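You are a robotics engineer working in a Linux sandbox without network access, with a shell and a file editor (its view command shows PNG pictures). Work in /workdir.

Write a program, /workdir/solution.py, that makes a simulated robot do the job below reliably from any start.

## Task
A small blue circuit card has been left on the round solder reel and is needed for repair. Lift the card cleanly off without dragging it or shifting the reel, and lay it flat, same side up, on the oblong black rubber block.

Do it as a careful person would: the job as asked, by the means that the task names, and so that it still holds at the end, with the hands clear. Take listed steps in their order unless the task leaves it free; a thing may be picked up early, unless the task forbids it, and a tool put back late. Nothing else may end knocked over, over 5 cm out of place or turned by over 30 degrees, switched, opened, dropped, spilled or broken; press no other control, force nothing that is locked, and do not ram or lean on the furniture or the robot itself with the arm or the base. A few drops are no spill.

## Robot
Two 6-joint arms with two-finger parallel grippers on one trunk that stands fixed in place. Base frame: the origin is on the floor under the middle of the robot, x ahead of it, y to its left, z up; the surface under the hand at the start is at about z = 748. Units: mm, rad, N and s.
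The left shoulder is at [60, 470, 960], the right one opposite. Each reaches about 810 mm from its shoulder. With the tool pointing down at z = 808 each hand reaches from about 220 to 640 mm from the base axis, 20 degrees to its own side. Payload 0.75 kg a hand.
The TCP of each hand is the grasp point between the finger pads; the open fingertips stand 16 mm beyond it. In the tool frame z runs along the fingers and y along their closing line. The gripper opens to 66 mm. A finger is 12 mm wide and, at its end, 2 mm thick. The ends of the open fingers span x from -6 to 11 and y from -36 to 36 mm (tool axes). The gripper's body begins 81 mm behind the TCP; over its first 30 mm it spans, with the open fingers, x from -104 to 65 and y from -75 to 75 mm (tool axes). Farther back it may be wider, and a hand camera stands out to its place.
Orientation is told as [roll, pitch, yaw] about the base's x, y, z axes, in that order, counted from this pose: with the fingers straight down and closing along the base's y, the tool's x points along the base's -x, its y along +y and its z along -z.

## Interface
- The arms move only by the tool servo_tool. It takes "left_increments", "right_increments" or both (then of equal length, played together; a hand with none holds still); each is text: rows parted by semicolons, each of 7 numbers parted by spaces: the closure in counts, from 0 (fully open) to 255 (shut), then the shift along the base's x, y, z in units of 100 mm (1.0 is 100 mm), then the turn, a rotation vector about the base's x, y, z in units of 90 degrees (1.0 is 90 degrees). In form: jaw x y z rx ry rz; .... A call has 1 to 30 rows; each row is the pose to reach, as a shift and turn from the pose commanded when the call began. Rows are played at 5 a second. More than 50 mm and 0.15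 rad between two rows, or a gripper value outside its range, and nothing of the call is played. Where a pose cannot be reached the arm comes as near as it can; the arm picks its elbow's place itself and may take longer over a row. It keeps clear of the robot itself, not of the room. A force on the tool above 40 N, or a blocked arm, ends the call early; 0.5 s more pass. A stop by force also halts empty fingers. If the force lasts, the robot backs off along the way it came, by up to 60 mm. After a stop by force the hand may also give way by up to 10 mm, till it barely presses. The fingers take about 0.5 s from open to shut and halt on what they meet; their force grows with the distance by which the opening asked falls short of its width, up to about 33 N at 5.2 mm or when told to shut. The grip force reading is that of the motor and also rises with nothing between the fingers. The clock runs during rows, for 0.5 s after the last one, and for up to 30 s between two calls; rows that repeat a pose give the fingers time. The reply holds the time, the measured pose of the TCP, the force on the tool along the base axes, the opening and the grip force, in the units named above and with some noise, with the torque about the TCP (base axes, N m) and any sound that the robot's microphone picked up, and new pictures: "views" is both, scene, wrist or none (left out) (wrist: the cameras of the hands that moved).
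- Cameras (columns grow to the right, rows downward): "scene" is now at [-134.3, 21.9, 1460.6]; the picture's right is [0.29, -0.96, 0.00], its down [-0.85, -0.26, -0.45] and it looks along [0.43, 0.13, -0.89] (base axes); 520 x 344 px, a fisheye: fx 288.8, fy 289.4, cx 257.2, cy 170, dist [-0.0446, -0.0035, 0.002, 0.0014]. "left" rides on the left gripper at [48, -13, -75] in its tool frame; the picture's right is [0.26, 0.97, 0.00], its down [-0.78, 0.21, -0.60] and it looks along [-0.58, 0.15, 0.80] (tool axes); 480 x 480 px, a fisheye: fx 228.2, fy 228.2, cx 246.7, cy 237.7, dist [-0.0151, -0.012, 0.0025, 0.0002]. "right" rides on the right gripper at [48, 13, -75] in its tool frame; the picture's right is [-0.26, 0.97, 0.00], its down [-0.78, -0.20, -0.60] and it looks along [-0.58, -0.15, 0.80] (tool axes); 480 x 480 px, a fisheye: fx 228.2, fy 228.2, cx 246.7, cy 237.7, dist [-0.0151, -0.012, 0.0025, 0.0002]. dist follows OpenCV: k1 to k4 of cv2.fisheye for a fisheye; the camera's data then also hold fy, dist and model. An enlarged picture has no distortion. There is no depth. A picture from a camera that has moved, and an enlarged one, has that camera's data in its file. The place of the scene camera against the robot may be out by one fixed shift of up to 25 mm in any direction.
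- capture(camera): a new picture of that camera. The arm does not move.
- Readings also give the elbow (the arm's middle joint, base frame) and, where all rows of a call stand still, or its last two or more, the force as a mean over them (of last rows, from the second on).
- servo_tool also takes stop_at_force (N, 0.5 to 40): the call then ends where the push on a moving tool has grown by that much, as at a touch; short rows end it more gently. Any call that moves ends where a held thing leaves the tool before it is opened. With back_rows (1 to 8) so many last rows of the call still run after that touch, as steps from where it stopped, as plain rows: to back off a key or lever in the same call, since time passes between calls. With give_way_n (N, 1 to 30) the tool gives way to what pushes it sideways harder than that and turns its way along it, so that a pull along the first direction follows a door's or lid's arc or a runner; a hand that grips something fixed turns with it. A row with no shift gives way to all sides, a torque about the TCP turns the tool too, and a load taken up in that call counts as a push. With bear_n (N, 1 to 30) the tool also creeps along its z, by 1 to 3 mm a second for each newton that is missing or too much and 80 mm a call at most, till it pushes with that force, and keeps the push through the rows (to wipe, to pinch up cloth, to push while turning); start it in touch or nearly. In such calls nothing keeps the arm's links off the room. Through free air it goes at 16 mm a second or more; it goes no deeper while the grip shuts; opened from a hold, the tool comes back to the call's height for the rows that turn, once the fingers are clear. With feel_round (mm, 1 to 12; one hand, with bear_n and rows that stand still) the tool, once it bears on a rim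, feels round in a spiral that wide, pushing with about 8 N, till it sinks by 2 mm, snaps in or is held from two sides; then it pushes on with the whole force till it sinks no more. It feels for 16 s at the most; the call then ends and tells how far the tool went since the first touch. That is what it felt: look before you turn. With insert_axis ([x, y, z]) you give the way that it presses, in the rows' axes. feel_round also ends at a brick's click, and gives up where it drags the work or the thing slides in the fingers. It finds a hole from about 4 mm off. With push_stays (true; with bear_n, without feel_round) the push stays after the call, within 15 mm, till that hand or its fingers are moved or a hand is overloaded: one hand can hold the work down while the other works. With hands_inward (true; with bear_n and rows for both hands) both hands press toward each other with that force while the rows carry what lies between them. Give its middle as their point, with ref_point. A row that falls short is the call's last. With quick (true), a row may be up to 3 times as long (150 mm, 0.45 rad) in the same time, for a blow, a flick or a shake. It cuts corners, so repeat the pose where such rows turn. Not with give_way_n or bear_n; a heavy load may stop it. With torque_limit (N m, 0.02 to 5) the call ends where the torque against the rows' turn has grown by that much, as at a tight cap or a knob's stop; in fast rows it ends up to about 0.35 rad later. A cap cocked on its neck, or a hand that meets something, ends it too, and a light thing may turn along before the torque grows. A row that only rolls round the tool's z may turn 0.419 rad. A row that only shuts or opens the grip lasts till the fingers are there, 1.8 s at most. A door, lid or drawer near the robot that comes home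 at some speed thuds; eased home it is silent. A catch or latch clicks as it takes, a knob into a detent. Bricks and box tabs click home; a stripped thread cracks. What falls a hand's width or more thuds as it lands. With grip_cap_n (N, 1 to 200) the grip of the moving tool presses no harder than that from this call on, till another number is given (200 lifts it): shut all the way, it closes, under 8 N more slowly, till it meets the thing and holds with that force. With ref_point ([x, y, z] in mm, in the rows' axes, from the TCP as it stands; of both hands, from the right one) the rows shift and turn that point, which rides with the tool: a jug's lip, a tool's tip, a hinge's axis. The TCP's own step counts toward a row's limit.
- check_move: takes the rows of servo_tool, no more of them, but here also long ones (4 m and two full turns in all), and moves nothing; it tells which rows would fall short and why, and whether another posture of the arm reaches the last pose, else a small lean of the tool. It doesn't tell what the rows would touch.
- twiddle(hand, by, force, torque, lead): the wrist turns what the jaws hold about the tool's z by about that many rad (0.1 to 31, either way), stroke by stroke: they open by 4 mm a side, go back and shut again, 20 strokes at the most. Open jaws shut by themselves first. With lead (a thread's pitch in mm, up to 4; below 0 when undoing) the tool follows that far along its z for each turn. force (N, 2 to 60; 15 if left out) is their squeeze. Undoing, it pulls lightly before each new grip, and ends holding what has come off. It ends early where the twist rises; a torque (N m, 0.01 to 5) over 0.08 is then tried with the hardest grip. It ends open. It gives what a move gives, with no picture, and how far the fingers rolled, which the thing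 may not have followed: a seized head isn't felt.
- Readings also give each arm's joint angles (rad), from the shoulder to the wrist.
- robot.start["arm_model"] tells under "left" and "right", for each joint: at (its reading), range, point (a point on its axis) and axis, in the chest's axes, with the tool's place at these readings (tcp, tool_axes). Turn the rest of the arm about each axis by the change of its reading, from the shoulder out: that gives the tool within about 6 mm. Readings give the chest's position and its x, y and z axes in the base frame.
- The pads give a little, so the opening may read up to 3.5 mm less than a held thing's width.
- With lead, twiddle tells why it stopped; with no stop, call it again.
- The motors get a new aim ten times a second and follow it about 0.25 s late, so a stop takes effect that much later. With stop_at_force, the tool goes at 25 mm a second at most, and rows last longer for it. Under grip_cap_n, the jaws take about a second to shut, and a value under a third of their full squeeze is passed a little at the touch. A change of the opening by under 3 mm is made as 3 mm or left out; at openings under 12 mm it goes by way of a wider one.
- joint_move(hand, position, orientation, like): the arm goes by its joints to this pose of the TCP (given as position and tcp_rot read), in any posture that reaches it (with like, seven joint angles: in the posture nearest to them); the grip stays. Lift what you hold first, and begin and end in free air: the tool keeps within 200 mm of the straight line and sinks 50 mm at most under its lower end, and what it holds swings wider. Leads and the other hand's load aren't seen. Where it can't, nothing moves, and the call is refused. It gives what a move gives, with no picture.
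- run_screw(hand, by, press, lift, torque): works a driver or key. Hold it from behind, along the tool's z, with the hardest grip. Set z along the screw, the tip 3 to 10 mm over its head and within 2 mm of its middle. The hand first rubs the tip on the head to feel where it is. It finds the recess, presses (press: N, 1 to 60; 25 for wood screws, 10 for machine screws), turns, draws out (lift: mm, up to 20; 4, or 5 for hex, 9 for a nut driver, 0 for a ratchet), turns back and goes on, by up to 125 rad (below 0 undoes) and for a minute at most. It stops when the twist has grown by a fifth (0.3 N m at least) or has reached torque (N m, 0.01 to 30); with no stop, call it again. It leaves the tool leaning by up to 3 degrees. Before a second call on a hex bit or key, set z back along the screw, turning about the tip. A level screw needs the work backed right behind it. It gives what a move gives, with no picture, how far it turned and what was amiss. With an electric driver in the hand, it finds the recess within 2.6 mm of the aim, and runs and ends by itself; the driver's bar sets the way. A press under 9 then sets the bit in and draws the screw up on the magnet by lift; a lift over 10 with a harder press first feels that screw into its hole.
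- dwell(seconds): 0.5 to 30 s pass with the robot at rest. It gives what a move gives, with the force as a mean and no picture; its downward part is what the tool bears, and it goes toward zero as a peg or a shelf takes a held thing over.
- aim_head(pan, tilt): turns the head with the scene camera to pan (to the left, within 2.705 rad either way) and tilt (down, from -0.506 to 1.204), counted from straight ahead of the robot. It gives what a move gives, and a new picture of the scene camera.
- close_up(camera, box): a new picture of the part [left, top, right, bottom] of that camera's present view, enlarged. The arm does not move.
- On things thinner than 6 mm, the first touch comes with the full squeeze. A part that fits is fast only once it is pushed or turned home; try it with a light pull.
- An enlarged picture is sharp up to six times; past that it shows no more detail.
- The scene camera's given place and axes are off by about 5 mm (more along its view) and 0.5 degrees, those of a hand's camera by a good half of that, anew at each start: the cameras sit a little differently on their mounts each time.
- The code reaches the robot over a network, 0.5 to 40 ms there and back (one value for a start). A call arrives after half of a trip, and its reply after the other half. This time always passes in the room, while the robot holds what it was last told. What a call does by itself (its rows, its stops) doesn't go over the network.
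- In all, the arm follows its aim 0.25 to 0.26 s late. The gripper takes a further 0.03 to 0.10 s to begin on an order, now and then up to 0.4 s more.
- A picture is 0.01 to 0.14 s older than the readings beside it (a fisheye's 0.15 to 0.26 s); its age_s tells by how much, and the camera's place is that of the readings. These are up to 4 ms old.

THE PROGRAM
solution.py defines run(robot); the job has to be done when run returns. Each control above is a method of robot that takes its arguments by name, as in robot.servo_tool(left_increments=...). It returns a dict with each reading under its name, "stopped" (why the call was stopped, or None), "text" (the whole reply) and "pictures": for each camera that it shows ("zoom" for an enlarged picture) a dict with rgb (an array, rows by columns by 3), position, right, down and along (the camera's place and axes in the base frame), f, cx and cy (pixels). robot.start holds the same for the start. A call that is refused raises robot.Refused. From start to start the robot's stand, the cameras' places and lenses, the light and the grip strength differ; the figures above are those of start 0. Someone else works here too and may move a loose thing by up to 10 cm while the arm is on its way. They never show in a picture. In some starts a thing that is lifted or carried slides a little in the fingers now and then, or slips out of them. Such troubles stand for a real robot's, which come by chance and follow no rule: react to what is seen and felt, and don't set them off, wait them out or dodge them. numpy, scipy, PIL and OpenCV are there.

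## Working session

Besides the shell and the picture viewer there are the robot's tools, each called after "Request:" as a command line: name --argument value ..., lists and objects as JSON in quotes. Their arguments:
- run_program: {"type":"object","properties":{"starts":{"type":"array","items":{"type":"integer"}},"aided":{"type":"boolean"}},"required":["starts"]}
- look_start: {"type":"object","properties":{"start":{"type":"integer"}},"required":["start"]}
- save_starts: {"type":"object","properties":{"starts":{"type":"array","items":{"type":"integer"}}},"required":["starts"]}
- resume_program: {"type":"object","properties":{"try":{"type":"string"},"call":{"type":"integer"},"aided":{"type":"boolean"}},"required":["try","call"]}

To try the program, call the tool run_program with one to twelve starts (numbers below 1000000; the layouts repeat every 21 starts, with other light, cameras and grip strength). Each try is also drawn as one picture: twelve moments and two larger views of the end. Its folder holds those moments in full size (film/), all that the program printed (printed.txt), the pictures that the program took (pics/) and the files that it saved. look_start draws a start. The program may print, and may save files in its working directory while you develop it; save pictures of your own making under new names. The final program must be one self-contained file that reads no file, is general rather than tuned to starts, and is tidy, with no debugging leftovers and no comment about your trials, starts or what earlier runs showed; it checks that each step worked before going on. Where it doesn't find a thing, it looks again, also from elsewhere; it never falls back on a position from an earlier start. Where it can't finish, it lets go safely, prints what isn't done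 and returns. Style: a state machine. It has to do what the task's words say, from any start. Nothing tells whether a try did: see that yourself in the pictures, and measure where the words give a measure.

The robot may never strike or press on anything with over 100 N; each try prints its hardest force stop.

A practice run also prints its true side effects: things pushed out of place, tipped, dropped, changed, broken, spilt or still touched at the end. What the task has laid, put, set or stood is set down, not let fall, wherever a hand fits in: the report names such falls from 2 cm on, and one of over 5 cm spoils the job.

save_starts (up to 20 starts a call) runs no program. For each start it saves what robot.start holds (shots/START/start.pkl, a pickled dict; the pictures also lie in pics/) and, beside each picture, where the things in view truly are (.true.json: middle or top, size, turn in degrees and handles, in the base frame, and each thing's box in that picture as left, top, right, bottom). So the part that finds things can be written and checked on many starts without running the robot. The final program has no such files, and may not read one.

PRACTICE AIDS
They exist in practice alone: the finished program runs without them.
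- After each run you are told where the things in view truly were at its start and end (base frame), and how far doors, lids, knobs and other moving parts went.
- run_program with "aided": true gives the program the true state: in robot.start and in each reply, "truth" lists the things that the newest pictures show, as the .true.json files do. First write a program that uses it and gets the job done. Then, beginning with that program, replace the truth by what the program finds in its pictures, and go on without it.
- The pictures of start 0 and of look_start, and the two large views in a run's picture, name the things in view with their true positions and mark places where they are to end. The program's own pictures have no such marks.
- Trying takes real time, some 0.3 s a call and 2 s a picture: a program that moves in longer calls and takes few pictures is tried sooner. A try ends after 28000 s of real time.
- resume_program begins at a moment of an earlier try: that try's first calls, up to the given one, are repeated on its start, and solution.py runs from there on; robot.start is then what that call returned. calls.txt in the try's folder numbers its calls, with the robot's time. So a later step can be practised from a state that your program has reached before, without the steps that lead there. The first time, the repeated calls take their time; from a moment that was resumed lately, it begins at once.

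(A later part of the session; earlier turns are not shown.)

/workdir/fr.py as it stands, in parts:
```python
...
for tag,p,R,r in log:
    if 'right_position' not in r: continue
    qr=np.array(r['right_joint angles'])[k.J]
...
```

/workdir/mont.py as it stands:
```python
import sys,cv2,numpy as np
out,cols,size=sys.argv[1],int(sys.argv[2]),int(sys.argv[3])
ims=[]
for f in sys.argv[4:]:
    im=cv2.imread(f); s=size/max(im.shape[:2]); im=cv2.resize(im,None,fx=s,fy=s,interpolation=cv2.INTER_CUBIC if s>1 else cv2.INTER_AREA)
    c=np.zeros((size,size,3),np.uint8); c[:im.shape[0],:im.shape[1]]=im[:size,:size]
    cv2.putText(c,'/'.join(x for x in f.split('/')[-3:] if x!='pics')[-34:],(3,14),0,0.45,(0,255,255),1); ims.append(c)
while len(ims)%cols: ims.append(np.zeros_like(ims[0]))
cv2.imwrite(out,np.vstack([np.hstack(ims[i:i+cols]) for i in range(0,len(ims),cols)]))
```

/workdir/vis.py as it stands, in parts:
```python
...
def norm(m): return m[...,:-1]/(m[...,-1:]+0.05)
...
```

```bash
mkdir -p /workdir/src && cd /workdir && cat > src/1_geometry.py <<'EOF'
"""Lift the blue circuit card off the solder reel and lay it flat on the black rubber block.

The right hand takes the card by its two long edges where it overhangs the reel. The arm is soft
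and its readings are off, so every fine step is steered by the wrist camera, which sees the
fingers, the card and the block in one picture. Units are mm, rad and N.
"""
from collections import Counter
from dataclasses import dataclass
from enum import Enum, auto
from itertools import product

import cv2
import numpy as np
from scipy.spatial.transform import Rotation

# ------------------------------------------------------------------------------------ geometry

X, Y, UP = np.eye(3)


def unit(v):
    return v / np.linalg.norm(v, axis=-1, keepdims=True)


def turn(rotation_vector):
    return Rotation.from_rotvec(rotation_vector).as_matrix()


def turn_of(matrix):
    return Rotation.from_matrix(matrix).as_rotvec()


@dataclass
class Pose:
    """A frame: `a @ b` chains frames, `a(points)` maps points out of the frame."""
    R: np.ndarray
    p: np.ndarray

    @staticmethod
    def from_axes(axes, position):
        u, _, v = np.linalg.svd(np.array(axes, float).T)
        return Pose(u @ v, np.array(position, float))

    @staticmethod
    def flat(position, yaw=0.0):
        return Pose(turn(UP * yaw), np.array(position, float))

    def __matmul__(self, other):
        return Pose(self.R @ other.R, self(other.p))

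    def __call__(self, points):
        return np.asarray(points, float) @ self.R.T + self.p

    def inv(self):
        return Pose(self.R.T, -self.R.T @ self.p)

    def moved(self, shift, spin=(0, 0, 0)):
        """Shifted along and turned about the outer axes."""
        return Pose(turn(spin) @ self.R, self.p + shift)

    def way_to(self, other):
        """The shift and turn that lead to the other pose, as six numbers."""
        return np.r_[other.p - self.p, turn_of(other.R @ self.R.T)]

    def facing(self, direction):
        """The same slab, with its long axis counted the way of the direction."""
        return self if self.R[:, 0] @ direction >= 0 else self @ Pose.flat([0, 0, 0], np.pi)

    @property
    def yaw(self):
        return np.arctan2(self.R[1, 0], self.R[0, 0])

    @property
    def slope(self):
        return np.arccos(np.clip(self.R[2, 2], -1, 1))


@dataclass
class Slab:
    """A flat oblong thing. Its frame is in the middle of its top, with x along its length."""
    length: float
    width: float
    thickness: float
    edge_radius: float
    corner_radius: float

    def corners(self, margin=0.0, z=0.0):
        return np.array([[i * (self.length / 2 + margin), j * (self.width / 2 + margin), z]
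                         for i, j in product((1, -1), repeat=2)])

    def outline(self, eye):
        """The four sides as they stand out for an eye at that point."""
        half, radius = np.array([self.length, self.width]) / 2, self.edge_radius
        sides = []
        for axis, sign in product((0, 1), (1, -1)):
            outward, along = np.eye(3)[axis] * sign, np.eye(3)[1 - axis]
            flank_shows = eye @ outward > half[axis] - radius
            base = outward * (half[axis] - radius) + UP * (radius - self.thickness if flank_shows else -radius)
            normal = unit(np.cross(along, eye - base))
            normal *= np.sign(normal @ outward)
            span = half[1 - axis] - self.corner_radius
            steps = np.linspace(-span, span, int(2 * span) + 1)[:, None]
            sides.append((base + radius * normal + steps * along, normal, along))
        return sides


CARD = Slab(49, 32, 1, 0, 2.5)
BLOCK = Slab(78, 28, 8, 2, 4)
REEL_RADIUS = 22.5
LABEL_RADIUS = 20.5

FULL_OPENING = 66.0
TIP_FRONT, TIP_BACK, TIP_Z = 8.0, -2.0, 16.0    # corners of a fingertip, in tool axes
BACK_FLARE = np.radians(20)                     # a finger widens by this angle behind its tip


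def label_outline(_eye):
    """The rim of the reel's round label."""
    angles = np.arange(0, 2 * np.pi, 1 / LABEL_RADIUS)
    outward = np.stack([np.cos(angles), np.sin(angles), 0 * angles], 1)
    return [(LABEL_RADIUS * outward, outward, np.cross(UP, outward))]


def finger_outline(_eye):
    """The tip, back edge and front edge of each wide open finger, in tool axes."""
    sides = []
    for sign in (1, -1):
        y = sign * FULL_OPENING / 2
        for corner, along, steps, outward in (
                ([TIP_FRONT, y, TIP_Z], -X, np.arange(1, 9.1, 0.5), -sign * Y),
                ([TIP_BACK, y, TIP_Z], [-0.34, sign * 0.1, -0.94], np.arange(1, 23), -sign * Y),
                ([TIP_FRONT, y + sign * 1.5, TIP_Z], [0.17, sign * 0.42, -0.89], np.arange(1, 23), X)):
            along = unit(np.array(along))
            sides.append((corner + steps[:, None] * along, outward, along))
    return sides


def finger_pieces(opening, margin=1.0):
    """Convex pieces that cover both fingers, in tool axes."""
    for sign, bottom in product((1, -1), range(0, 70, 10)):
        yield [[tip + flare * h + np.sign(flare) * margin, sign * (opening / 2 + face + bulge * h),
                TIP_Z - (h or -margin)]
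               for h in (bottom, bottom + 10)
               for tip, flare in ((TIP_FRONT, 0.19), (TIP_BACK, -0.36))
               for face, bulge in ((-margin / 2, 0.1), (1.5 + margin, 0.48))]


def leaning_fingers(lean, along, depth):
    """The fingers astride a card, in its frame, pointing down and by `lean` toward its +x end.

    The lowest corner of their tips is at x = along, and `depth` below the card's underside.
    """
    cos, sin = np.cos(lean), np.sin(lean)
    axes = np.array([[cos, 0, sin], [0, -1, 0], [sin, 0, -cos]]).T
    return Pose(axes, np.array([along, 0, -CARD.thickness - depth]) - axes @ [TIP_BACK, 0, TIP_Z])


EOF
cat > src/2_vision.py <<'EOF'
# -------------------------------------------------------------------------------------- vision

class View:
    """A picture with its camera, and the parts of it where nearer things are in the way."""

    def __init__(self, picture):
        self.rgb = picture["rgb"].astype(np.float32)
        self.pose = Pose.from_axes([picture[axis] for axis in ("right", "down", "along")], picture["position"])
        self.focal = np.array([picture["f"], picture.get("fy", picture["f"])])
        self.centre = np.array([picture["cx"], picture["cy"]])
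        self.fisheye = picture["dist"] if picture.get("model") == "fisheye" else None
        self.hidden = np.zeros(self.rgb.shape[:2], np.uint8)

    def project(self, points):
        local = self.pose.inv()(points)
        if self.fisheye is None:
            return self.centre + self.focal * local[..., :2] / np.maximum(local[..., 2:], 1e-3)
        radius = np.hypot(local[..., 0], local[..., 1])
        angle = np.arctan2(radius, local[..., 2])
        bent = angle * (1 + sum(k * angle ** (2 * i + 2) for i, k in enumerate(self.fisheye)))
        return self.centre + self.focal * local[..., :2] * (bent / np.maximum(radius, 1e-9))[..., None]

    def sample(self, pixels):
        """The colours at a 2-d array of pixels, and which of them are in plain view."""
        pixels = np.clip(pixels, -1e4, 1e4).astype(np.float32)
        rgb = cv2.remap(self.rgb, pixels, None, cv2.INTER_LINEAR, borderMode=cv2.BORDER_REPLICATE)
        return rgb, cv2.remap(self.hidden, pixels, None, cv2.INTER_NEAREST, borderValue=1) == 0

    def plan(self, frame, half_x, half_y, step):
        """A view from straight above of the frame's xy plane."""
        x, y = np.meshgrid(*(np.linspace(-half, half, 2 * int(half / step) + 1) for half in (half_x, half_y)))
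        return self.sample(self.project(frame(np.stack([x, y, 0 * x], -1))))

    def hide(self, points):
        pixels = np.clip(self.project(points), -3000, 3000).astype(np.int32)
        cv2.fillConvexPoly(self.hidden, cv2.convexHull(pixels), 1)

    def box_round(self, points):
        """A square within the picture that takes in the points."""
        pixels, size = self.project(points), np.array(self.hidden.shape[::-1])
        half = np.clip(np.ptp(pixels, axis=0).max() / 2, 40, 150)
        middle = np.clip((pixels.min(0) + pixels.max(0)) / 2, half, size - half)
        return [int(edge) for edge in (*(middle - half), *(middle + half))]


def blueness(rgb):
    return (rgb[..., 2] - rgb[..., :2].max(-1)) / (rgb.max(-1) + 15)


def greenness(rgb):
    return (rgb[..., 1] - rgb[..., ::2].max(-1)) / (rgb.max(-1) + 15)


def greyness(rgb):
    return (rgb.min(-1) - rgb.max(-1)) / (rgb.max(-1) + 15)


def darkness(rgb):
    return -0.5 * np.log(rgb.max(-1) + 15)


def find_edges(view, points, outward, along, reach, feature):
    """Search across an outline, `reach` mm either way, for where the feature drops.

    Gives the edges' pixels, their normals (mm per pixel), and which were found and were in view.
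    """
    pixels = view.project(points)
    tangent = view.project(points + along) - pixels
    scale = np.median(np.linalg.norm(tangent, axis=1))
    tangent = unit(tangent)
    normal = np.stack([-tangent[:, 1], tangent[:, 0]], 1)
    normal *= np.sign(((view.project(points + outward) - pixels) * normal).sum(1))[:, None]

    def strips(offsets):
        grid = pixels[:, None] + offsets[..., None] * normal[:, None]
        samples = [view.sample(grid + tangent[:, None] * aside * scale) for aside in (-0.33, 0, 0.33)]
        return np.mean([rgb for rgb, _ in samples], 0), samples[1][1]

    step = 0.5
    blur = round(max(2.0, 0.55 * scale) / step)
    span = int(np.ceil(max(reach * scale, 1.5) / step))
    rgb, seen = strips(np.arange(-span - 2 * blur, span + 2 * blur + 1)[None] * step)
    value = feature(cv2.blur(rgb, (blur | 1, 1)))
    tried = np.arange(-span, span + 1)
    inner, outer = tried + span + blur, tried + span + 3 * blur
    drop = (value[:, inner] - value[:, outer]) * (seen[:, inner] & seen[:, outer])
    best = np.argmax(drop * (1 - 0.3 * (tried / span) ** 2), 1)
    offset = tried[best] * step
    for _ in range(2):
        rgb, _ = strips(offset[:, None] + np.arange(-blur, blur + 1) * step)
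        beyond = rgb[:, -2:].mean(1, keepdims=True)
        contrast = rgb[:, :2].mean(1, keepdims=True) - beyond
        inside = np.clip(((rgb - beyond) * contrast).sum(2) / ((contrast ** 2).sum(2) + 1), 0, 1)
        offset = offset + (inside.sum(1) - blur - 0.5) * step
    in_view = seen[:, inner[span]] & seen[:, outer[span]]
    found = in_view & (drop[np.arange(len(points)), best] > 0.06)
    return pixels + offset[:, None] * normal, normal / scale, found, in_view


@dataclass
class Fit:
    """A fitted pose with, for each side, the edge points in view and those that bear it out."""
    pose: Pose
    in_view: np.ndarray
    agreeing: np.ndarray

    def holds(self, share, sides):
        """Whether so many sides are each borne out by that share of their points."""
        return np.sum((self.agreeing >= 5) & (self.agreeing >= share * self.in_view)) >= sides


def fit_outline(view, outline, guess, feature, leeway, reaches=(3, 1.5, 0.8, 0.6)):
    """Fit an outline to the picture's edges. `leeway` says how far the guess may be off."""
    pose, stiffness = guess, 1 / np.square(leeway)
    probes = np.diag([0.01] * 3 + [1e-4] * 3)
    for reach in reaches:
        sides = outline(pose.inv()(view.pose.p))
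        points, outward, along = (np.concatenate([np.broadcast_to(side[i], side[0].shape) for side in sides])
                                  for i in range(3))
        edges, normals, found, in_view = find_edges(view, pose(points), outward @ pose.R.T, along @ pose.R.T,
                                                    reach, feature)

        def miss(trial):
            return ((view.project(trial(points)) - edges) * normals).sum(1)

        for _ in range(6):
            error = miss(pose)
            slopes = np.stack([(miss(pose.moved(d[:3], d[3:])) - error) / d.sum() for d in probes], 1)
            weight = found / (1 + (error / max(0.12, reach / 5)) ** 2) / 0.3 ** 2
            change = -np.linalg.solve(slopes.T @ (slopes * weight[:, None]) + np.diag(stiffness),
                                      slopes.T @ (weight * error) + stiffness * guess.way_to(pose))
            pose = pose.moved(change[:3], change[3:])
    side_of = np.repeat(np.arange(len(sides)), [len(side[0]) for side in sides])
    return Fit(pose, np.bincount(side_of, in_view), np.bincount(side_of, found & (abs(miss(pose)) < 0.35)))


def rim_step(rims, cap):
    """How much the first channel drops across each side, from -1 to 1, for the mean and worst side."""
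    steps = [np.clip(inner[..., 0] / (inner[..., -1] + 0.05) - outer[..., 0] / (outer[..., -1] + 0.05), -cap, cap)
             * np.minimum(inner[..., -1], outer[..., -1]) / cap for inner, outer in rims]
    return np.mean(steps, 0), np.min(steps, 0)


class CardLook:
    """Blue and full of small parts. From afar, the reel's green label beside it tells it too."""
    slab = CARD

    def __init__(self, label_weight=0.0):
        self.label_weight = label_weight

    @staticmethod
    def channels(rgb):
        light = np.log(rgb.mean(-1) + 20)
        return [np.clip(blueness(rgb), -0.4, 0.15), np.clip((blueness(rgb) - 0.02) / 0.2, 0, 1),
                np.clip((greenness(rgb) - 0.15) / 0.15, 0, 1),
                np.clip(abs(light - cv2.medianBlur(light, 5)) / 0.08, 0, 1)]

    def score(self, inside, rims):
        mean, worst = rim_step(rims, 0.4)
        around = np.max([outer for _, outer in rims], 0)
        blue = np.minimum(inside[..., 1] / 0.45, 1) - around[..., 1]
        label = np.minimum(around[..., 2] / 0.4, 1) - 3 * inside[..., 2]
        detail = np.minimum(inside[..., 3] / 0.4, 1)
        return 0.7 * mean + 0.3 * worst + 0.6 * blue + 0.4 * (detail - 1) + self.label_weight * label


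class BlockLook:
    """Dark and without colour, on a coloured ground."""
    slab = BLOCK

    @staticmethod
    def channels(rgb):
        return [np.clip(greyness(rgb), -0.4, -0.1),
                (rgb.max(-1) > 150) + np.clip((-greyness(rgb) - 0.15) / 0.15, 0, 1)]

    @staticmethod
    def score(inside, rims):
        mean, worst = rim_step(rims, 0.3)
        return 0.6 * mean + 0.4 * worst - inside[..., 1] / (inside[..., -1] + 0.05)


def box_mean(image, width, height, dx=0.0, dy=0.0):
    mean = cv2.blur(image, (int(width) | 1, int(height) | 1), borderType=cv2.BORDER_CONSTANT)
    return cv2.warpAffine(mean, np.float32([[1, 0, -dx], [0, 1, -dy]]), image.shape[1::-1])


def search_slab(view, look, centre, half, heights=(0,), step=1.5):
    """The likeliest flat places of a slab within `half` of the centre, as (score, pose), best first."""
    eye, cells = view.pose.p, int(half / step)
    size, length, width = 2 * cells + 1, look.slab.length / step, look.slab.width / step
    band = max(1, round(3 / step))
    gap = band / 2 + 0.7
    found = []
    for height in heights:
        middle = centre + (centre - eye) * height / (centre[2] - eye[2])
        rgb, seen = (cv2.resize(layer.astype(np.float32), (size, size), interpolation=cv2.INTER_AREA)
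                     for layer in view.plan(Pose.flat(middle), (cells + 0.5) * step, (cells + 0.5) * step, step / 2))
        layers = np.dstack([channel * seen for channel in look.channels(rgb)] + [seen]).astype(np.float32)
        for degrees in range(0, 180, 6):
            turned = cv2.warpAffine(layers, cv2.getRotationMatrix2D((cells, cells), degrees, 1), (size, size))
            rims = [[box_mean(turned, band, width - 3, dx=sign * (length / 2 + g)) for g in (-gap, gap)]
                    for sign in (1, -1)]
            rims += [[box_mean(turned, length - 3, band, dy=sign * (width / 2 + g)) for g in (-gap, gap)]
                     for sign in (1, -1)]
            score = look.score(box_mean(turned, length - 2, width - 2), rims).astype(np.float32)
            for _ in range(2):
                _, best, _, (x, y) = cv2.minMaxLoc(score)
                offset = Pose.flat([(x - cells) * step, (y - cells) * step, 0])
                found.append((best, Pose.flat(middle, np.radians(degrees)) @ offset))
                cv2.circle(score, (x, y), int(length / 2), -9, -1)
    distinct = []
    for score, pose in sorted(found, key=lambda entry: -entry[0]):
        if all(np.linalg.norm(np.cross(unit(other.p - eye), pose.p - eye)) > look.slab.width / 2
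               for _, other in distinct):
            distinct.append((score, pose))
    return distinct[:3]


def fit_card(view, guess, slope=0.08):
    """The card's pose near the guess, or None if no blue card shows there."""
    fit = fit_outline(view, CARD.outline, guess, blueness, [5, 5, 15, slope, slope, 0.1])
    rgb, seen = view.plan(fit.pose, CARD.length / 2 - 1, CARD.width / 2 - 1, 0.5)
    blue = np.mean(seen & (blueness(rgb) > 0.1)) > 0.12
    return fit.pose if blue and fit.holds(0.6, 3) and fit.holds(0.3, 4) else None


def fit_block(view, guess):
    """The pose of the level block near the guess, or None."""
    fit = fit_outline(view, BLOCK.outline, Pose.flat(guess.p, guess.yaw), greyness, [5, 5, 15, 0.002, 0.002, 0.1])
    return fit.pose if fit.holds(0.6, 3) and fit.holds(0.3, 4) else None


def find_card(view, centre, half, heights=(-24, -12, 0, 12, 24)):
    fits = (fit_card(view, pose) for score, pose in search_slab(view, CardLook(), centre, half, heights) if score > 0.5)
    return next(filter(None, fits), None)


def find_block(view, centre, half, heights=(-12, 0, 12)):
    fits = (fit_block(view, pose) for score, pose in search_slab(view, BlockLook(), centre, half, heights) if score > 0.3)
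    return next(filter(None, fits), None)


def find_reel(view, card):
    """The middle of the reel under the card, from the part of its label that shows, or None."""
    view.hide(card(CARD.corners(0.5)))
    top = card @ Pose.flat(-UP * CARD.thickness)
    (points, outward, _), = label_outline(None)
    steps = np.arange(-30, 31.0)
    middles = np.array([[x, y, 0] for x, y in product(steps, steps)])
    (inner, inner_seen), (outer, outer_seen) = (
        view.sample(view.project(top(middles[:, None] + points[::2] + d * outward[::2]))) for d in (-1, 1))
    drop = np.clip(greenness(inner), 0, 0.3) - np.clip(greenness(outer), 0, 0.3)
    guess = top @ Pose.flat(middles[np.argmax((drop * (inner_seen & outer_seen)).sum(1))])
    fit = fit_outline(view, label_outline, guess, lambda rgb: np.maximum(greenness(rgb), 0),
                      [3, 3, 0.01, 1e-4, 1e-4, 1e-4], reaches=(1.2, 0.8))
    return fit.pose.p if fit.agreeing[0] >= 25 else None


def find_fingers(view, guess):
    """The true pose of the wide open fingers, or None if they don't stand out from the ground."""
    points, outward = (np.concatenate([np.broadcast_to(side[i], side[0].shape) for side in finger_outline(None)])[::3]
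                       for i in range(2))
    shifts = np.array(list(product(np.arange(-10, 10.1, 0.8), repeat=3)))
    inner, outer = (darkness(view.sample(view.project(guess(shifts[:, None] + points + d * outward)))[0])
                    for d in (-0.9, 0.9))
    best = guess @ Pose.flat(shifts[np.argmax(np.clip(inner - outer, -0.3, 0.3).mean(1))])
    fit = fit_outline(view, finger_outline, best, darkness, [5, 5, 5, 0.004, 0.004, 0.004], reaches=(1.2, 0.8, 0.6))
    return fit.pose if fit.holds(0.7, 5) else None


EOF
cat > tv.py <<'EOF'
import pickle,glob,time,sys
exec(open('src/1_geometry.py').read()); exec(open('src/2_vision.py').read())
np.set_printoptions(suppress=True,linewidth=200,precision=2)
CN,BN,RN='blue spare phone board','black hard rubber block','solder reel'
def tool_pose(r,hand='right'): return Pose(Rotation.from_euler('xyz',r[hand+'_tcp_rot']).as_matrix()@np.diag([-1.,1,-1]),np.array(r[hand+'_position'],float))
if __name__=='__main__':
  for d in sorted(glob.glob('runs/00[67]_*')):
    log={l[0]:l for l in pickle.load(open(d+'/log.pkl','rb'))}
    s=d[9:].ljust(8); t0=time.time()
    l=log['hoverzoom']; v=View(l[3]['pictures']['zoom']); T=tool_pose(log['hover'][3]); C=np.array(l[4][CN]['centre']); B=np.array(l[4][BN]['centre'])+[0,0,4]
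    f=find_fingers(v,T); mount=v.pose.inv()@f; s+='fing %s t%.1f '%((T.inv()@f).p,time.time()-t0)
    for tag in ('hover','near'):
        v=View(log[tag+'zoom'][3]['pictures']['zoom'])
        for p in finger_pieces(66): v.hide((v.pose@mount)(p))
        t0=time.time(); c=find_card(v,C,70).facing(Y); t1=time.time(); r=find_reel(v,c)
        s+='| reel %s t%.1f %.1f'%(None if r is None else c.inv()(r)[:2],t1-t0,time.time()-t1)
    for tag in ('hover','survey'):
        v=View(log[tag][3]['pictures']['right'])
        for p in finger_pieces(66): v.hide((v.pose@mount)(p))
        t0=time.time(); c=find_card(v,C,120); b=find_block(v,B,120)
        s+='| %s %s t%.1f'%(None if c is None else np.round(c.p-C),None if b is None else np.round(b.p-B),time.time()-t0)
    print(s)
EOF
python3 tv.py
```

```text
start1  fing [-2.72 -1.52  0.56] t0.2 | reel [ -9.16 -10.59] t0.3 0.1| reel [ -9.07 -10.58] t0.3 0.1| [ 0. -7.  6.] None t1.2| None None t1.2
start2  fing [ 0.52 -0.31 -2.2 ] t0.2 | reel [ -9.09 -10.52] t0.3 0.1| reel [ -9.08 -10.58] t0.3 0.1| [-2. -5.  4.] None t1.2| [-5. -7.  2.] [-3. -4.  8.] t1.3
start10 fing [-3.59  0.31  5.87] t0.2 | reel [ -9.13 -10.57] t0.3 0.1| reel [ -9.08 -10.61] t0.3 0.1| [-0. -4. -5.] None t1.2| None None t1.3
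start11 fing [ 3.17  2.08 -0.67] t0.2 | reel [ -9.1  -10.59] t0.3 0.1| reel [ -9.11 -10.59] t0.3 0.1| [4. 5. 3.] None t1.3| None None t1.3
start12 fing [ 2.51  3.61 -0.69] t0.2 | reel [ -9.11 -10.6 ] t0.3 0.1| reel [ -9.05 -10.59] t0.3 0.1| [4. 0. 4.] None t1.3| [ 3. -0.  0.] [4. 2. 7.] t1.4
start3  fing [ 0.26 -2.47 -2.7 ] t0.2 | reel [ -9.05 -10.48] t0.3 0.1| reel [ -9.12 -10.54] t0.3 0.1| [-1. -3.  1.] [-5. -4. -5.] t1.3| None None t1.3
start4  fing [ 0.54  1.96 -4.47] t0.2 | reel [ -9.06 -10.6 ] t0.3 0.1| reel [ -9.14 -10.61] t0.3 0.1| [ 5. -9. -0.] None t1.3| None None t1.3
start5  fing [-0.05  0.17 -0.59] t0.2 | reel [ -9.09 -10.58] t0.3 0.1| reel [ -9.13 -10.58] t0.3 0.1| None None t1.3| None None t1.3
start6  fing [ 3.16 -1.23 -0.6 ] t0.2 | reel [ -9.04 -10.44] t0.3 0.1| reel [ -9.07 -10.51] t0.3 0.1| [-0.  2.  3.] None t1.3| None None t1.4
start7  fing [1.07 1.46 1.35] t0.2 | reel [ -9.09 -10.35] t0.3 0.1| reel [ -9.06 -10.47] t0.3 0.1| [ 1. -2.  1.] [-0.  4.  7.] t1.4| None None t1.5
start8  fing [ 1.79 -2.34  0.09] t0.2 | reel [ -9.08 -10.46] t0.3 0.1| reel [ -9.1  -10.54] t0.4 0.1| [ 0. -1.  4.] [-6.  1.  6.] t1.4| None [-7.  2.  2.] t1.5Traceback (most recent call last):
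  File "/workdir/tv.py", line 15, in <module>
    t0=time.time(); c=find_card(v,C,70).facing(Y); t1=time.time(); r=find_reel(v,c)
                      ^^^^^^^^^^^^^^^^^^^^^^^^
AttributeError: 'NoneType' object has no attribute 'facing'
```

```bash
cd /workdir && cat > tv2.py <<'EOF'
from tv import *
for d in sorted(glob.glob('runs/00[67]_*')):
    log={l[0]:l for l in pickle.load(open(d+'/log.pkl','rb'))}
    s=d[9:].ljust(8)
    l=log['hoverzoom']; v=View(l[3]['pictures']['zoom']); T=tool_pose(log['hover'][3]); C=np.array(l[4][CN]['centre']); B=np.array(l[4][BN]['centre'])+[0,0,4]
    f=find_fingers(v,T); mount=v.pose.inv()@f
    for tag in ('hover','near'):
        v=View(log[tag+'zoom'][3]['pictures']['zoom'])
        for p in finger_pieces(66): v.hide((v.pose@mount)(p))
        c=search_slab(v,CardLook(),C,70,(-24,-12,0,12,24)); fit=fit_outline(v,CARD.outline,c[0][1],blueness,[5,5,15,.08,.08,.1])
        rgb, seen = v.plan(fit.pose, CARD.length / 2 - 1, CARD.width / 2 - 1, 0.5)
        s+='| %s %s %s blue %.2f'%(np.array([x[0] for x in c]),fit.agreeing,fit.in_view,np.mean(seen & (blueness(rgb) > 0.1)))
    print(s); s='     '
    for tag in ('hover','survey'):
        v=View(log[tag][3]['pictures']['right'])
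        for p in finger_pieces(66): v.hide((v.pose@mount)(p))
        c=search_slab(v,CardLook(),C,120,(-24,-12,0,12,24));b=search_slab(v,BlockLook(),B,120,(-12,0,12))
        s+='| %s %s %s %s'%(np.array([x[0] for x in c]),np.round(c[0][1].p-C),np.array([x[0] for x in b]),np.round(b[0][1].p-B))
    print(s)
EOF
python3 tv2.py
```

```text
start1  | [1.45 0.74 0.51] [28. 28. 38. 45.] [28. 28. 45. 45.] blue 0.53| [1.44 0.66 0.52] [28. 28. 45. 43.] [28. 28. 45. 45.] blue 0.51
     | [1.44 0.89 0.64] [ 1. -7. 12.] [0.52 0.14 0.14] [-4.  1. 12.]| [0.89 0.57 0.51] [-6. -8.  0.] [0.67 0.17 0.13] [-3. -3. 12.]
start2  | [1.43 0.87 0.53] [28. 28. 42. 44.] [28. 28. 45. 45.] blue 0.53| [1.43 0.89 0.56] [28. 28. 45. 42.] [28. 28. 45. 45.] blue 0.51
     | [1.43 0.84 0.68] [-1. -3. 12.] [0.63 0.15 0.14] [-6.  2.  0.]| [1.06 0.74 0.7 ] [-8. -6. 12.] [0.8  0.16 0.14] [-4. -2.  0.]
start10 | [1.37 0.54 0.44] [28. 27. 45. 44.] [28. 28. 45. 45.] blue 0.48| [1.38 0.52 0.49] [28. 28. 45. 41.] [28. 28. 45. 45.] blue 0.44
     | [1.34 0.68 0.56] [ 0. -3.  0.] [0.06 0.06 0.06] [  4. 146. -12.]| [0.99 0.53 0.52] [-3. -3.  0.] [0.05 0.04 0.03] [ 10. 145. -12.]
start11 | [1.28 0.72 0.57] [28. 28. 45. 42.] [28. 28. 45. 45.] blue 0.45| [1.26 0.71 0.58] [28. 28. 45. 42.] [28. 28. 45. 45.] blue 0.43
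     | [1.38 0.73 0.69] [4. 4. 0.] [0.69 0.12 0.11] [2. 5. 0.]| [0.98 0.65 0.63] [ 2.  8. 12.] [0.66 0.15 0.12] [3. 7. 0.]
start12 | [1.38 0.82 0.5 ] [28. 28. 45. 42.] [28. 28. 45. 45.] blue 0.48| [1.34 0.83 0.52] [28. 28. 45. 43.] [28. 28. 45. 45.] blue 0.47
     | [1.37 0.83 0.72] [ 4. -2.  0.] [0.11 0.1  0.08] [ 36. 133. -12.]| [1.06 0.74 0.53] [2. 0. 0.] [0.47 0.09 0.08] [3. 3. 0.]
start3  | [1.31 0.69 0.53] [28. 28. 45. 41.] [28. 28. 45. 45.] blue 0.43| [1.32 0.66 0.56] [28. 28. 45. 42.] [28. 28. 45. 45.] blue 0.40
     | [1.33 0.53 0.53] [-2. -3.  0.] [0.44 0.13 0.12] [ -8.  -3. -12.]| [0.81 0.58 0.5 ] [-3. -4.  0.] [0.22 0.11 0.11] [ -5.  -4. -12.]
start4  | [1.16 0.55 0.49] [28. 28. 45. 42.] [28. 28. 45. 45.] blue 0.34| [1.1  0.51 0.46] [28. 28. 45. 42.] [28. 28. 45. 45.] blue 0.31
     | [1.17 0.63 0.49] [ 6. -9.  0.] [0.19 0.11 0.11] [44. 40. 12.]| [0.83 0.58 0.51] [  6. -10.   0.] [0.11 0.1  0.09] [49. 37. 12.]
start5  | [1.4  0.85 0.57] [28. 28. 45. 42.] [28. 28. 45. 45.] blue 0.53| [1.39 0.8  0.58] [28. 28. 45. 44.] [28. 28. 45. 45.] blue 0.50
     | [1.37 0.7  0.65] [ 3.  5. 12.] [0.33 0.18 0.15] [3. 8. 0.]| [0.78 0.77 0.62] [-55.  38. -24.] [0.37 0.18 0.14] [ 3. 10.  0.]
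start6  | [1.19 0.5  0.49] [28. 28. 45. 43.] [28. 28. 45. 45.] blue 0.36| [1.17 0.56 0.49] [28. 28. 45. 42.] [28. 28. 45. 45.] blue 0.34
     | [1.23 0.58 0.54] [0. 2. 0.] [0.61 0.15 0.13] [-5.  1.  0.]| [0.77 0.48 0.44] [-2.  3.  0.] [0.43 0.13 0.13] [ -7.   4. -12.]
start7  | [1.37 0.67 0.49] [28. 28. 45. 45.] [28. 28. 45. 45.] blue 0.45| [1.33 0.76 0.49] [28. 28. 45. 45.] [28. 28. 45. 45.] blue 0.45
     | [1.43 0.77 0.62] [ 2. -3.  0.] [0.71 0.13 0.12] [-2.  4.  0.]| [0.94 0.56 0.55] [-3. -3.  0.] [0.45 0.1  0.08] [-2.  1.  0.]
start8  | [1.33 0.55 0.52] [28. 28. 45. 43.] [28. 28. 45. 45.] blue 0.46| [1.3  0.8  0.53] [28. 28. 45. 44.] [28. 28. 45. 45.] blue 0.44
     | [1.36 0.55 0.52] [ 1.  1. 12.] [0.72 0.13 0.12] [-8. -0.  0.]| [0.87 0.54 0.51] [-3.  0.  0.] [0.78 0.14 0.13] [-6.  0.  0.]
start9  | [1.42 0.68 0.51] [28. 28. 43. 43.] [28. 28. 45. 45.] blue 0.55| [1.36 0.87 0.51] [28.  7. 43. 39.] [28. 28. 45. 45.] blue 0.49
     | [1.45 0.8  0.64] [ 6. -2.  0.] [0.15 0.14 0.12] [-56. -18.  12.]| [1.   0.68 0.58] [3. 2. 0.] [0.19 0.15 0.13] [-0.  1.  0.]
```

```bash
cd /workdir && python3 mont.py v/m.png 4 400 runs/007_start{10,12,4,9}/pics/008_right.png runs/007_start{10,12,4,9}/pics/016_zoom.png
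```

```text
(no output)
```

View /workdir/v/m.png

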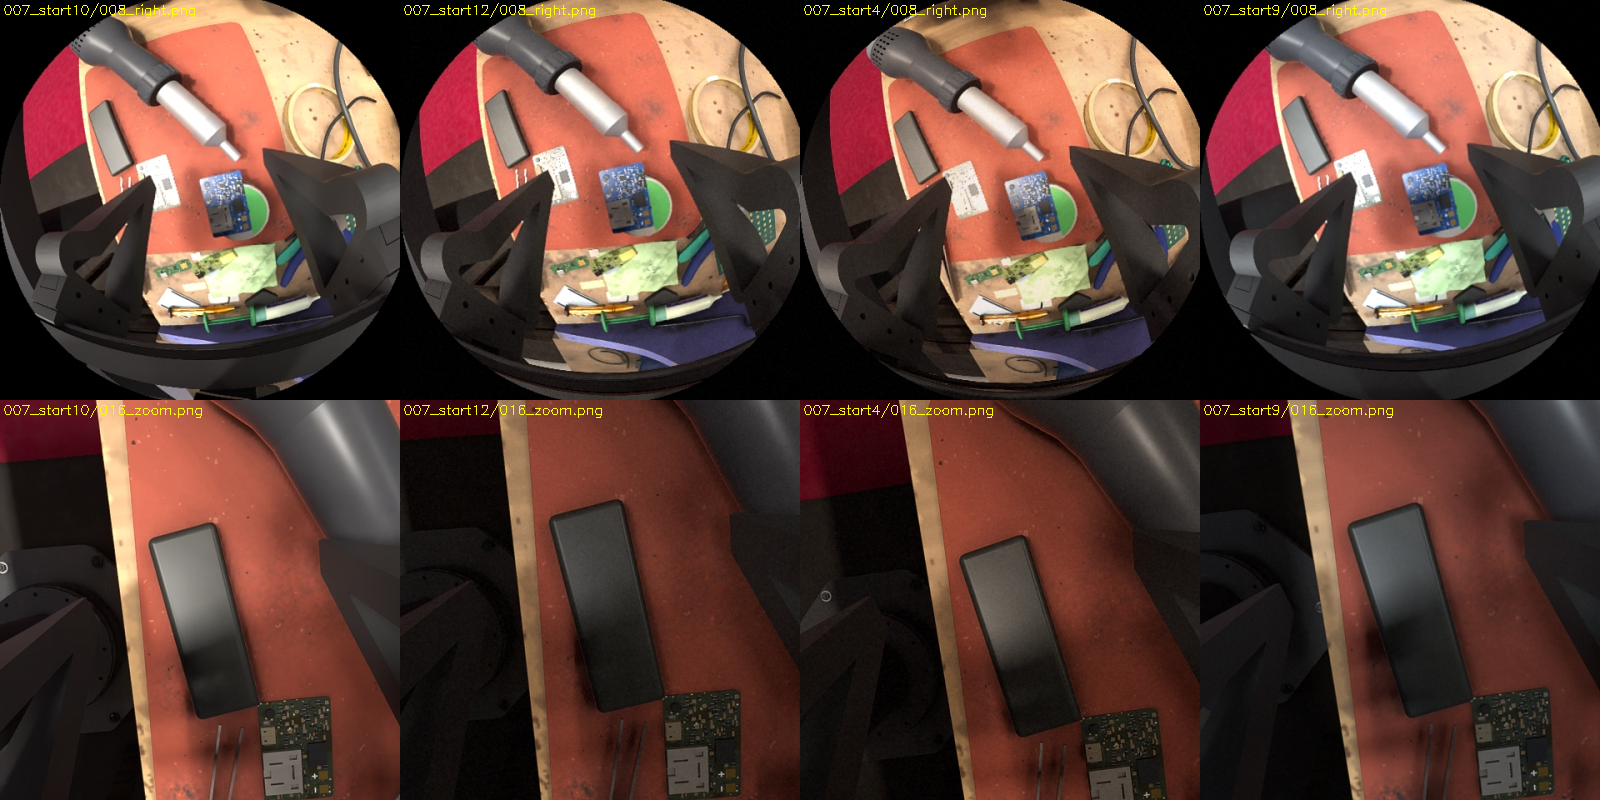

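```bash
cd /workdir && python3 - <<'EOF'
s=open('src/2_vision.py').read()
old=s[s.index('class BlockLook:'):s.index('def box_mean')]
new='''class BlockLook:
    """Plain, not bright and with little colour, on a coloured ground."""
    slab = BLOCK

    @staticmethod
    def channels(rgb):
        unlike = (np.clip((rgb.max(-1) - 170) / 50, 0, 1) + np.clip((-greyness(rgb) - 0.22) / 0.15, 0, 1)
                  + 0.5 * fine_detail(rgb))
        return [np.clip(greyness(rgb), -0.45, -0.15), unlike]

    @staticmethod
    def score(inside, rims):
        mean, worst = rim_step(rims, 0.25)
        return 0.6 * mean + 0.4 * worst - inside[..., 1] / (inside[..., -1] + 0.05)


'''
s=s.replace(old,new)
s=s.replace('''        light = np.log(rgb.mean(-1) + 20)
        return [np.clip(blueness(rgb), -0.4, 0.15), np.clip((blueness(rgb) - 0.02) / 0.2, 0, 1),
                np.clip((greenness(rgb) - 0.15) / 0.15, 0, 1),
                np.clip(abs(light - cv2.medianBlur(light, 5)) / 0.08, 0, 1)]
''','''        return [np.clip(blueness(rgb), -0.4, 0.15), np.clip((blueness(rgb) - 0.02) / 0.2, 0, 1),
                np.clip((greenness(rgb) - 0.15) / 0.15, 0, 1), fine_detail(rgb)]
''')
s=s.replace('''def find_edges(''','''def fine_detail(rgb):
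    light = np.log(rgb.mean(-1) + 20)
    return np.clip(abs(light - cv2.medianBlur(light, 5)) / 0.08, 0, 1)


def find_edges(''')
s=s.replace("reaches=(3, 1.5, 0.8, 0.6)):","reaches=(3, 3, 1.5, 0.8, 0.6)):")
open('src/2_vision.py','w').write(s)
EOF
cat > tv3.py <<'EOF'
from tv import *
for d in sorted(glob.glob('runs/00[67]_*')):
    log={l[0]:l for l in pickle.load(open(d+'/log.pkl','rb'))}
    s=d[9:].ljust(8)
    l=log['hoverzoom']; v=View(l[3]['pictures']['zoom']); T=tool_pose(log['hover'][3]); C=np.array(l[4][CN]['centre']); B=np.array(l[4][BN]['centre'])+[0,0,4]
    f=find_fingers(v,T); mount=v.pose.inv()@f
    for tag,cam in (('scenezoom','zoom'),('hover','right'),('survey','right'),('blockzoom','zoom')):
        v=View(log[tag][3]['pictures'][cam])
        if tag!='scenezoom':
            for p in finger_pieces(66): v.hide((v.pose@mount)(p))
            b=search_slab(v,BlockLook(),B,120,(-12,0,12))
        else: b=search_slab(v,BlockLook(),np.array([430,20,770.]),220,step=2)
        s+='| %s %s'%(np.array([x[0] for x in b[:2]]),np.round(b[0][1].p-B)[:2])
    fit=fit_outline(v, BLOCK.outline, b[0][1], greyness, [5, 5, 15, 0.05, 0.05, 0.1])
    v=View(log['nearzoom'][3]['pictures']['zoom'])
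    print(s,fit.agreeing,fit.in_view,find_card(v,C,70) is not None)
EOF
python3 tv3.py
```

```text
start1  | [0.64 0.18] [ 16. -27.]| [0.51 0.1 ] [-4.  1.]| [0.82 0.11] [-3. -1.]| [0.85 0.14] [  1. -10.] [21. 21. 60. 71.] [21. 21. 71. 71.] True
start2  | [0.8  0.15] [-15.  -7.]| [0.73 0.13] [ 3. -2.]| [0.88 0.14] [-4. -2.]| [0.87 0.11] [-1. -8.] [21. 21. 50. 71.] [21. 21. 71. 71.] True
start10 | [0.8  0.07] [  4. -16.]| [0.63 0.15] [-5. -1.]| [0.61 0.2 ] [-4. -3.]| [0.81 0.1 ] [ 1. -7.] [21. 21. 71. 71.] [21. 21. 71. 71.] True
start11 | [0.77 0.13] [9. 0.]| [0.81 0.13] [2. 5.]| [0.82 0.13] [3. 7.]| [0.83 0.12] [2. 6.] [21. 21. 71. 71.] [21. 21. 71. 71.] True
start12 | [0.78 0.14] [-16.  -8.]| [0.72 0.09] [1. 6.]| [0.79 0.12] [3. 3.]| [0.77 0.09] [4. 0.] [21. 21. 45. 71.] [21. 21. 71. 71.] True
start3  | [0.83 0.09] [22. -7.]| [0.84 0.13] [-8. -3.]| [0.79 0.12] [-5. -4.]| [0.73 0.1 ] [-1. -6.] [21. 21. 65. 71.] [21. 21. 71. 71.] True
start4  | [0.75 0.12] [14. 13.]| [0.49 0.12] [ -4. -16.]| [0.52 0.07] [ -1. -17.]| [0.64 0.12] [  7. -15.] [21. 18. 71. 71.] [21. 21. 71. 71.] True
start5  | [0.78 0.15] [ 7. 18.]| [0.72 0.15] [3. 8.]| [0.72 0.13] [4. 9.]| [0.81 0.1 ] [1. 6.] [21. 21. 58. 71.] [21. 21. 71. 71.] True
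start6  | [0.82 0.14] [13. 18.]| [0.85 0.1 ] [-5.  1.]| [0.79 0.1 ] [-7.  4.]| [0.76 0.18] [-1. -0.] [21. 21. 71. 71.] [21. 21. 71. 71.] True
start7  | [0.82 0.12] [10. 14.]| [0.78 0.09] [-2.  4.]| [0.78 0.11] [-2.  1.]| [0.7  0.11] [ 2. -4.] [21. 21. 60. 71.] [21. 21. 71. 71.] True
start8  | [0.78 0.12] [31. -3.]| [0.75 0.15] [-8. -0.]| [0.91 0.18] [-6.  0.]| [0.84 0.15] [-1. -3.] [21. 21. 66. 68.] [21. 21. 71. 71.] True
start9  | [0.81 0.17] [-2. -8.]| [0.69 0.17] [ 5. -5.]| [0.65 0.15] [-2.  1.]| [0.86 0.12] [ 5. -2.] [21. 21. 46. 71.] [21. 21. 71. 71.] False
```

```bash
cd /workdir && cat > tv4.py <<'EOF'
from tv import *
log={l[0]:l for l in pickle.load(open('runs/007_start9/log.pkl','rb'))}
l=log['nearzoom']; v=View(l[3]['pictures']['zoom']); C=np.array(l[4][CN]['centre'])
im=v.rgb.astype(np.uint8)[...,::-1].copy(); im=cv2.resize(im,None,fx=2,fy=2)
c=search_slab(v,CardLook(),C,70,(-24,-12,0,12,24))[0][1]
for reaches,col in (((),0),((3,3,1.5,.8,.6),(0,255,255)),((5,3,1.5,.8,.6),(255,0,255))):
    p=fit_outline(v,CARD.outline,c,blueness,[5,5,15,.08,.08,.1],reaches).pose if reaches else c
    print(p.p-C,np.degrees(p.R[:2,2]),np.degrees(p.yaw))
    cv2.polylines(im,[np.int32(v.project(p(CARD.corners()[[0,1,3,2]]))*2+.5)],True,col or (255,255,255),1)
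cv2.imwrite('v/a.png',im[200:850,200:850])
EOF
python3 tv4.py
```

```text
[ 7.25 -0.48 12.  ] [0. 0.] 89.99999999999999
[ 6.2  -1.56 11.27] [-19.71   0.94] 90.30010738941574
[ 6.2  -1.56 11.28] [-19.73   0.95] 90.30001880536894
```

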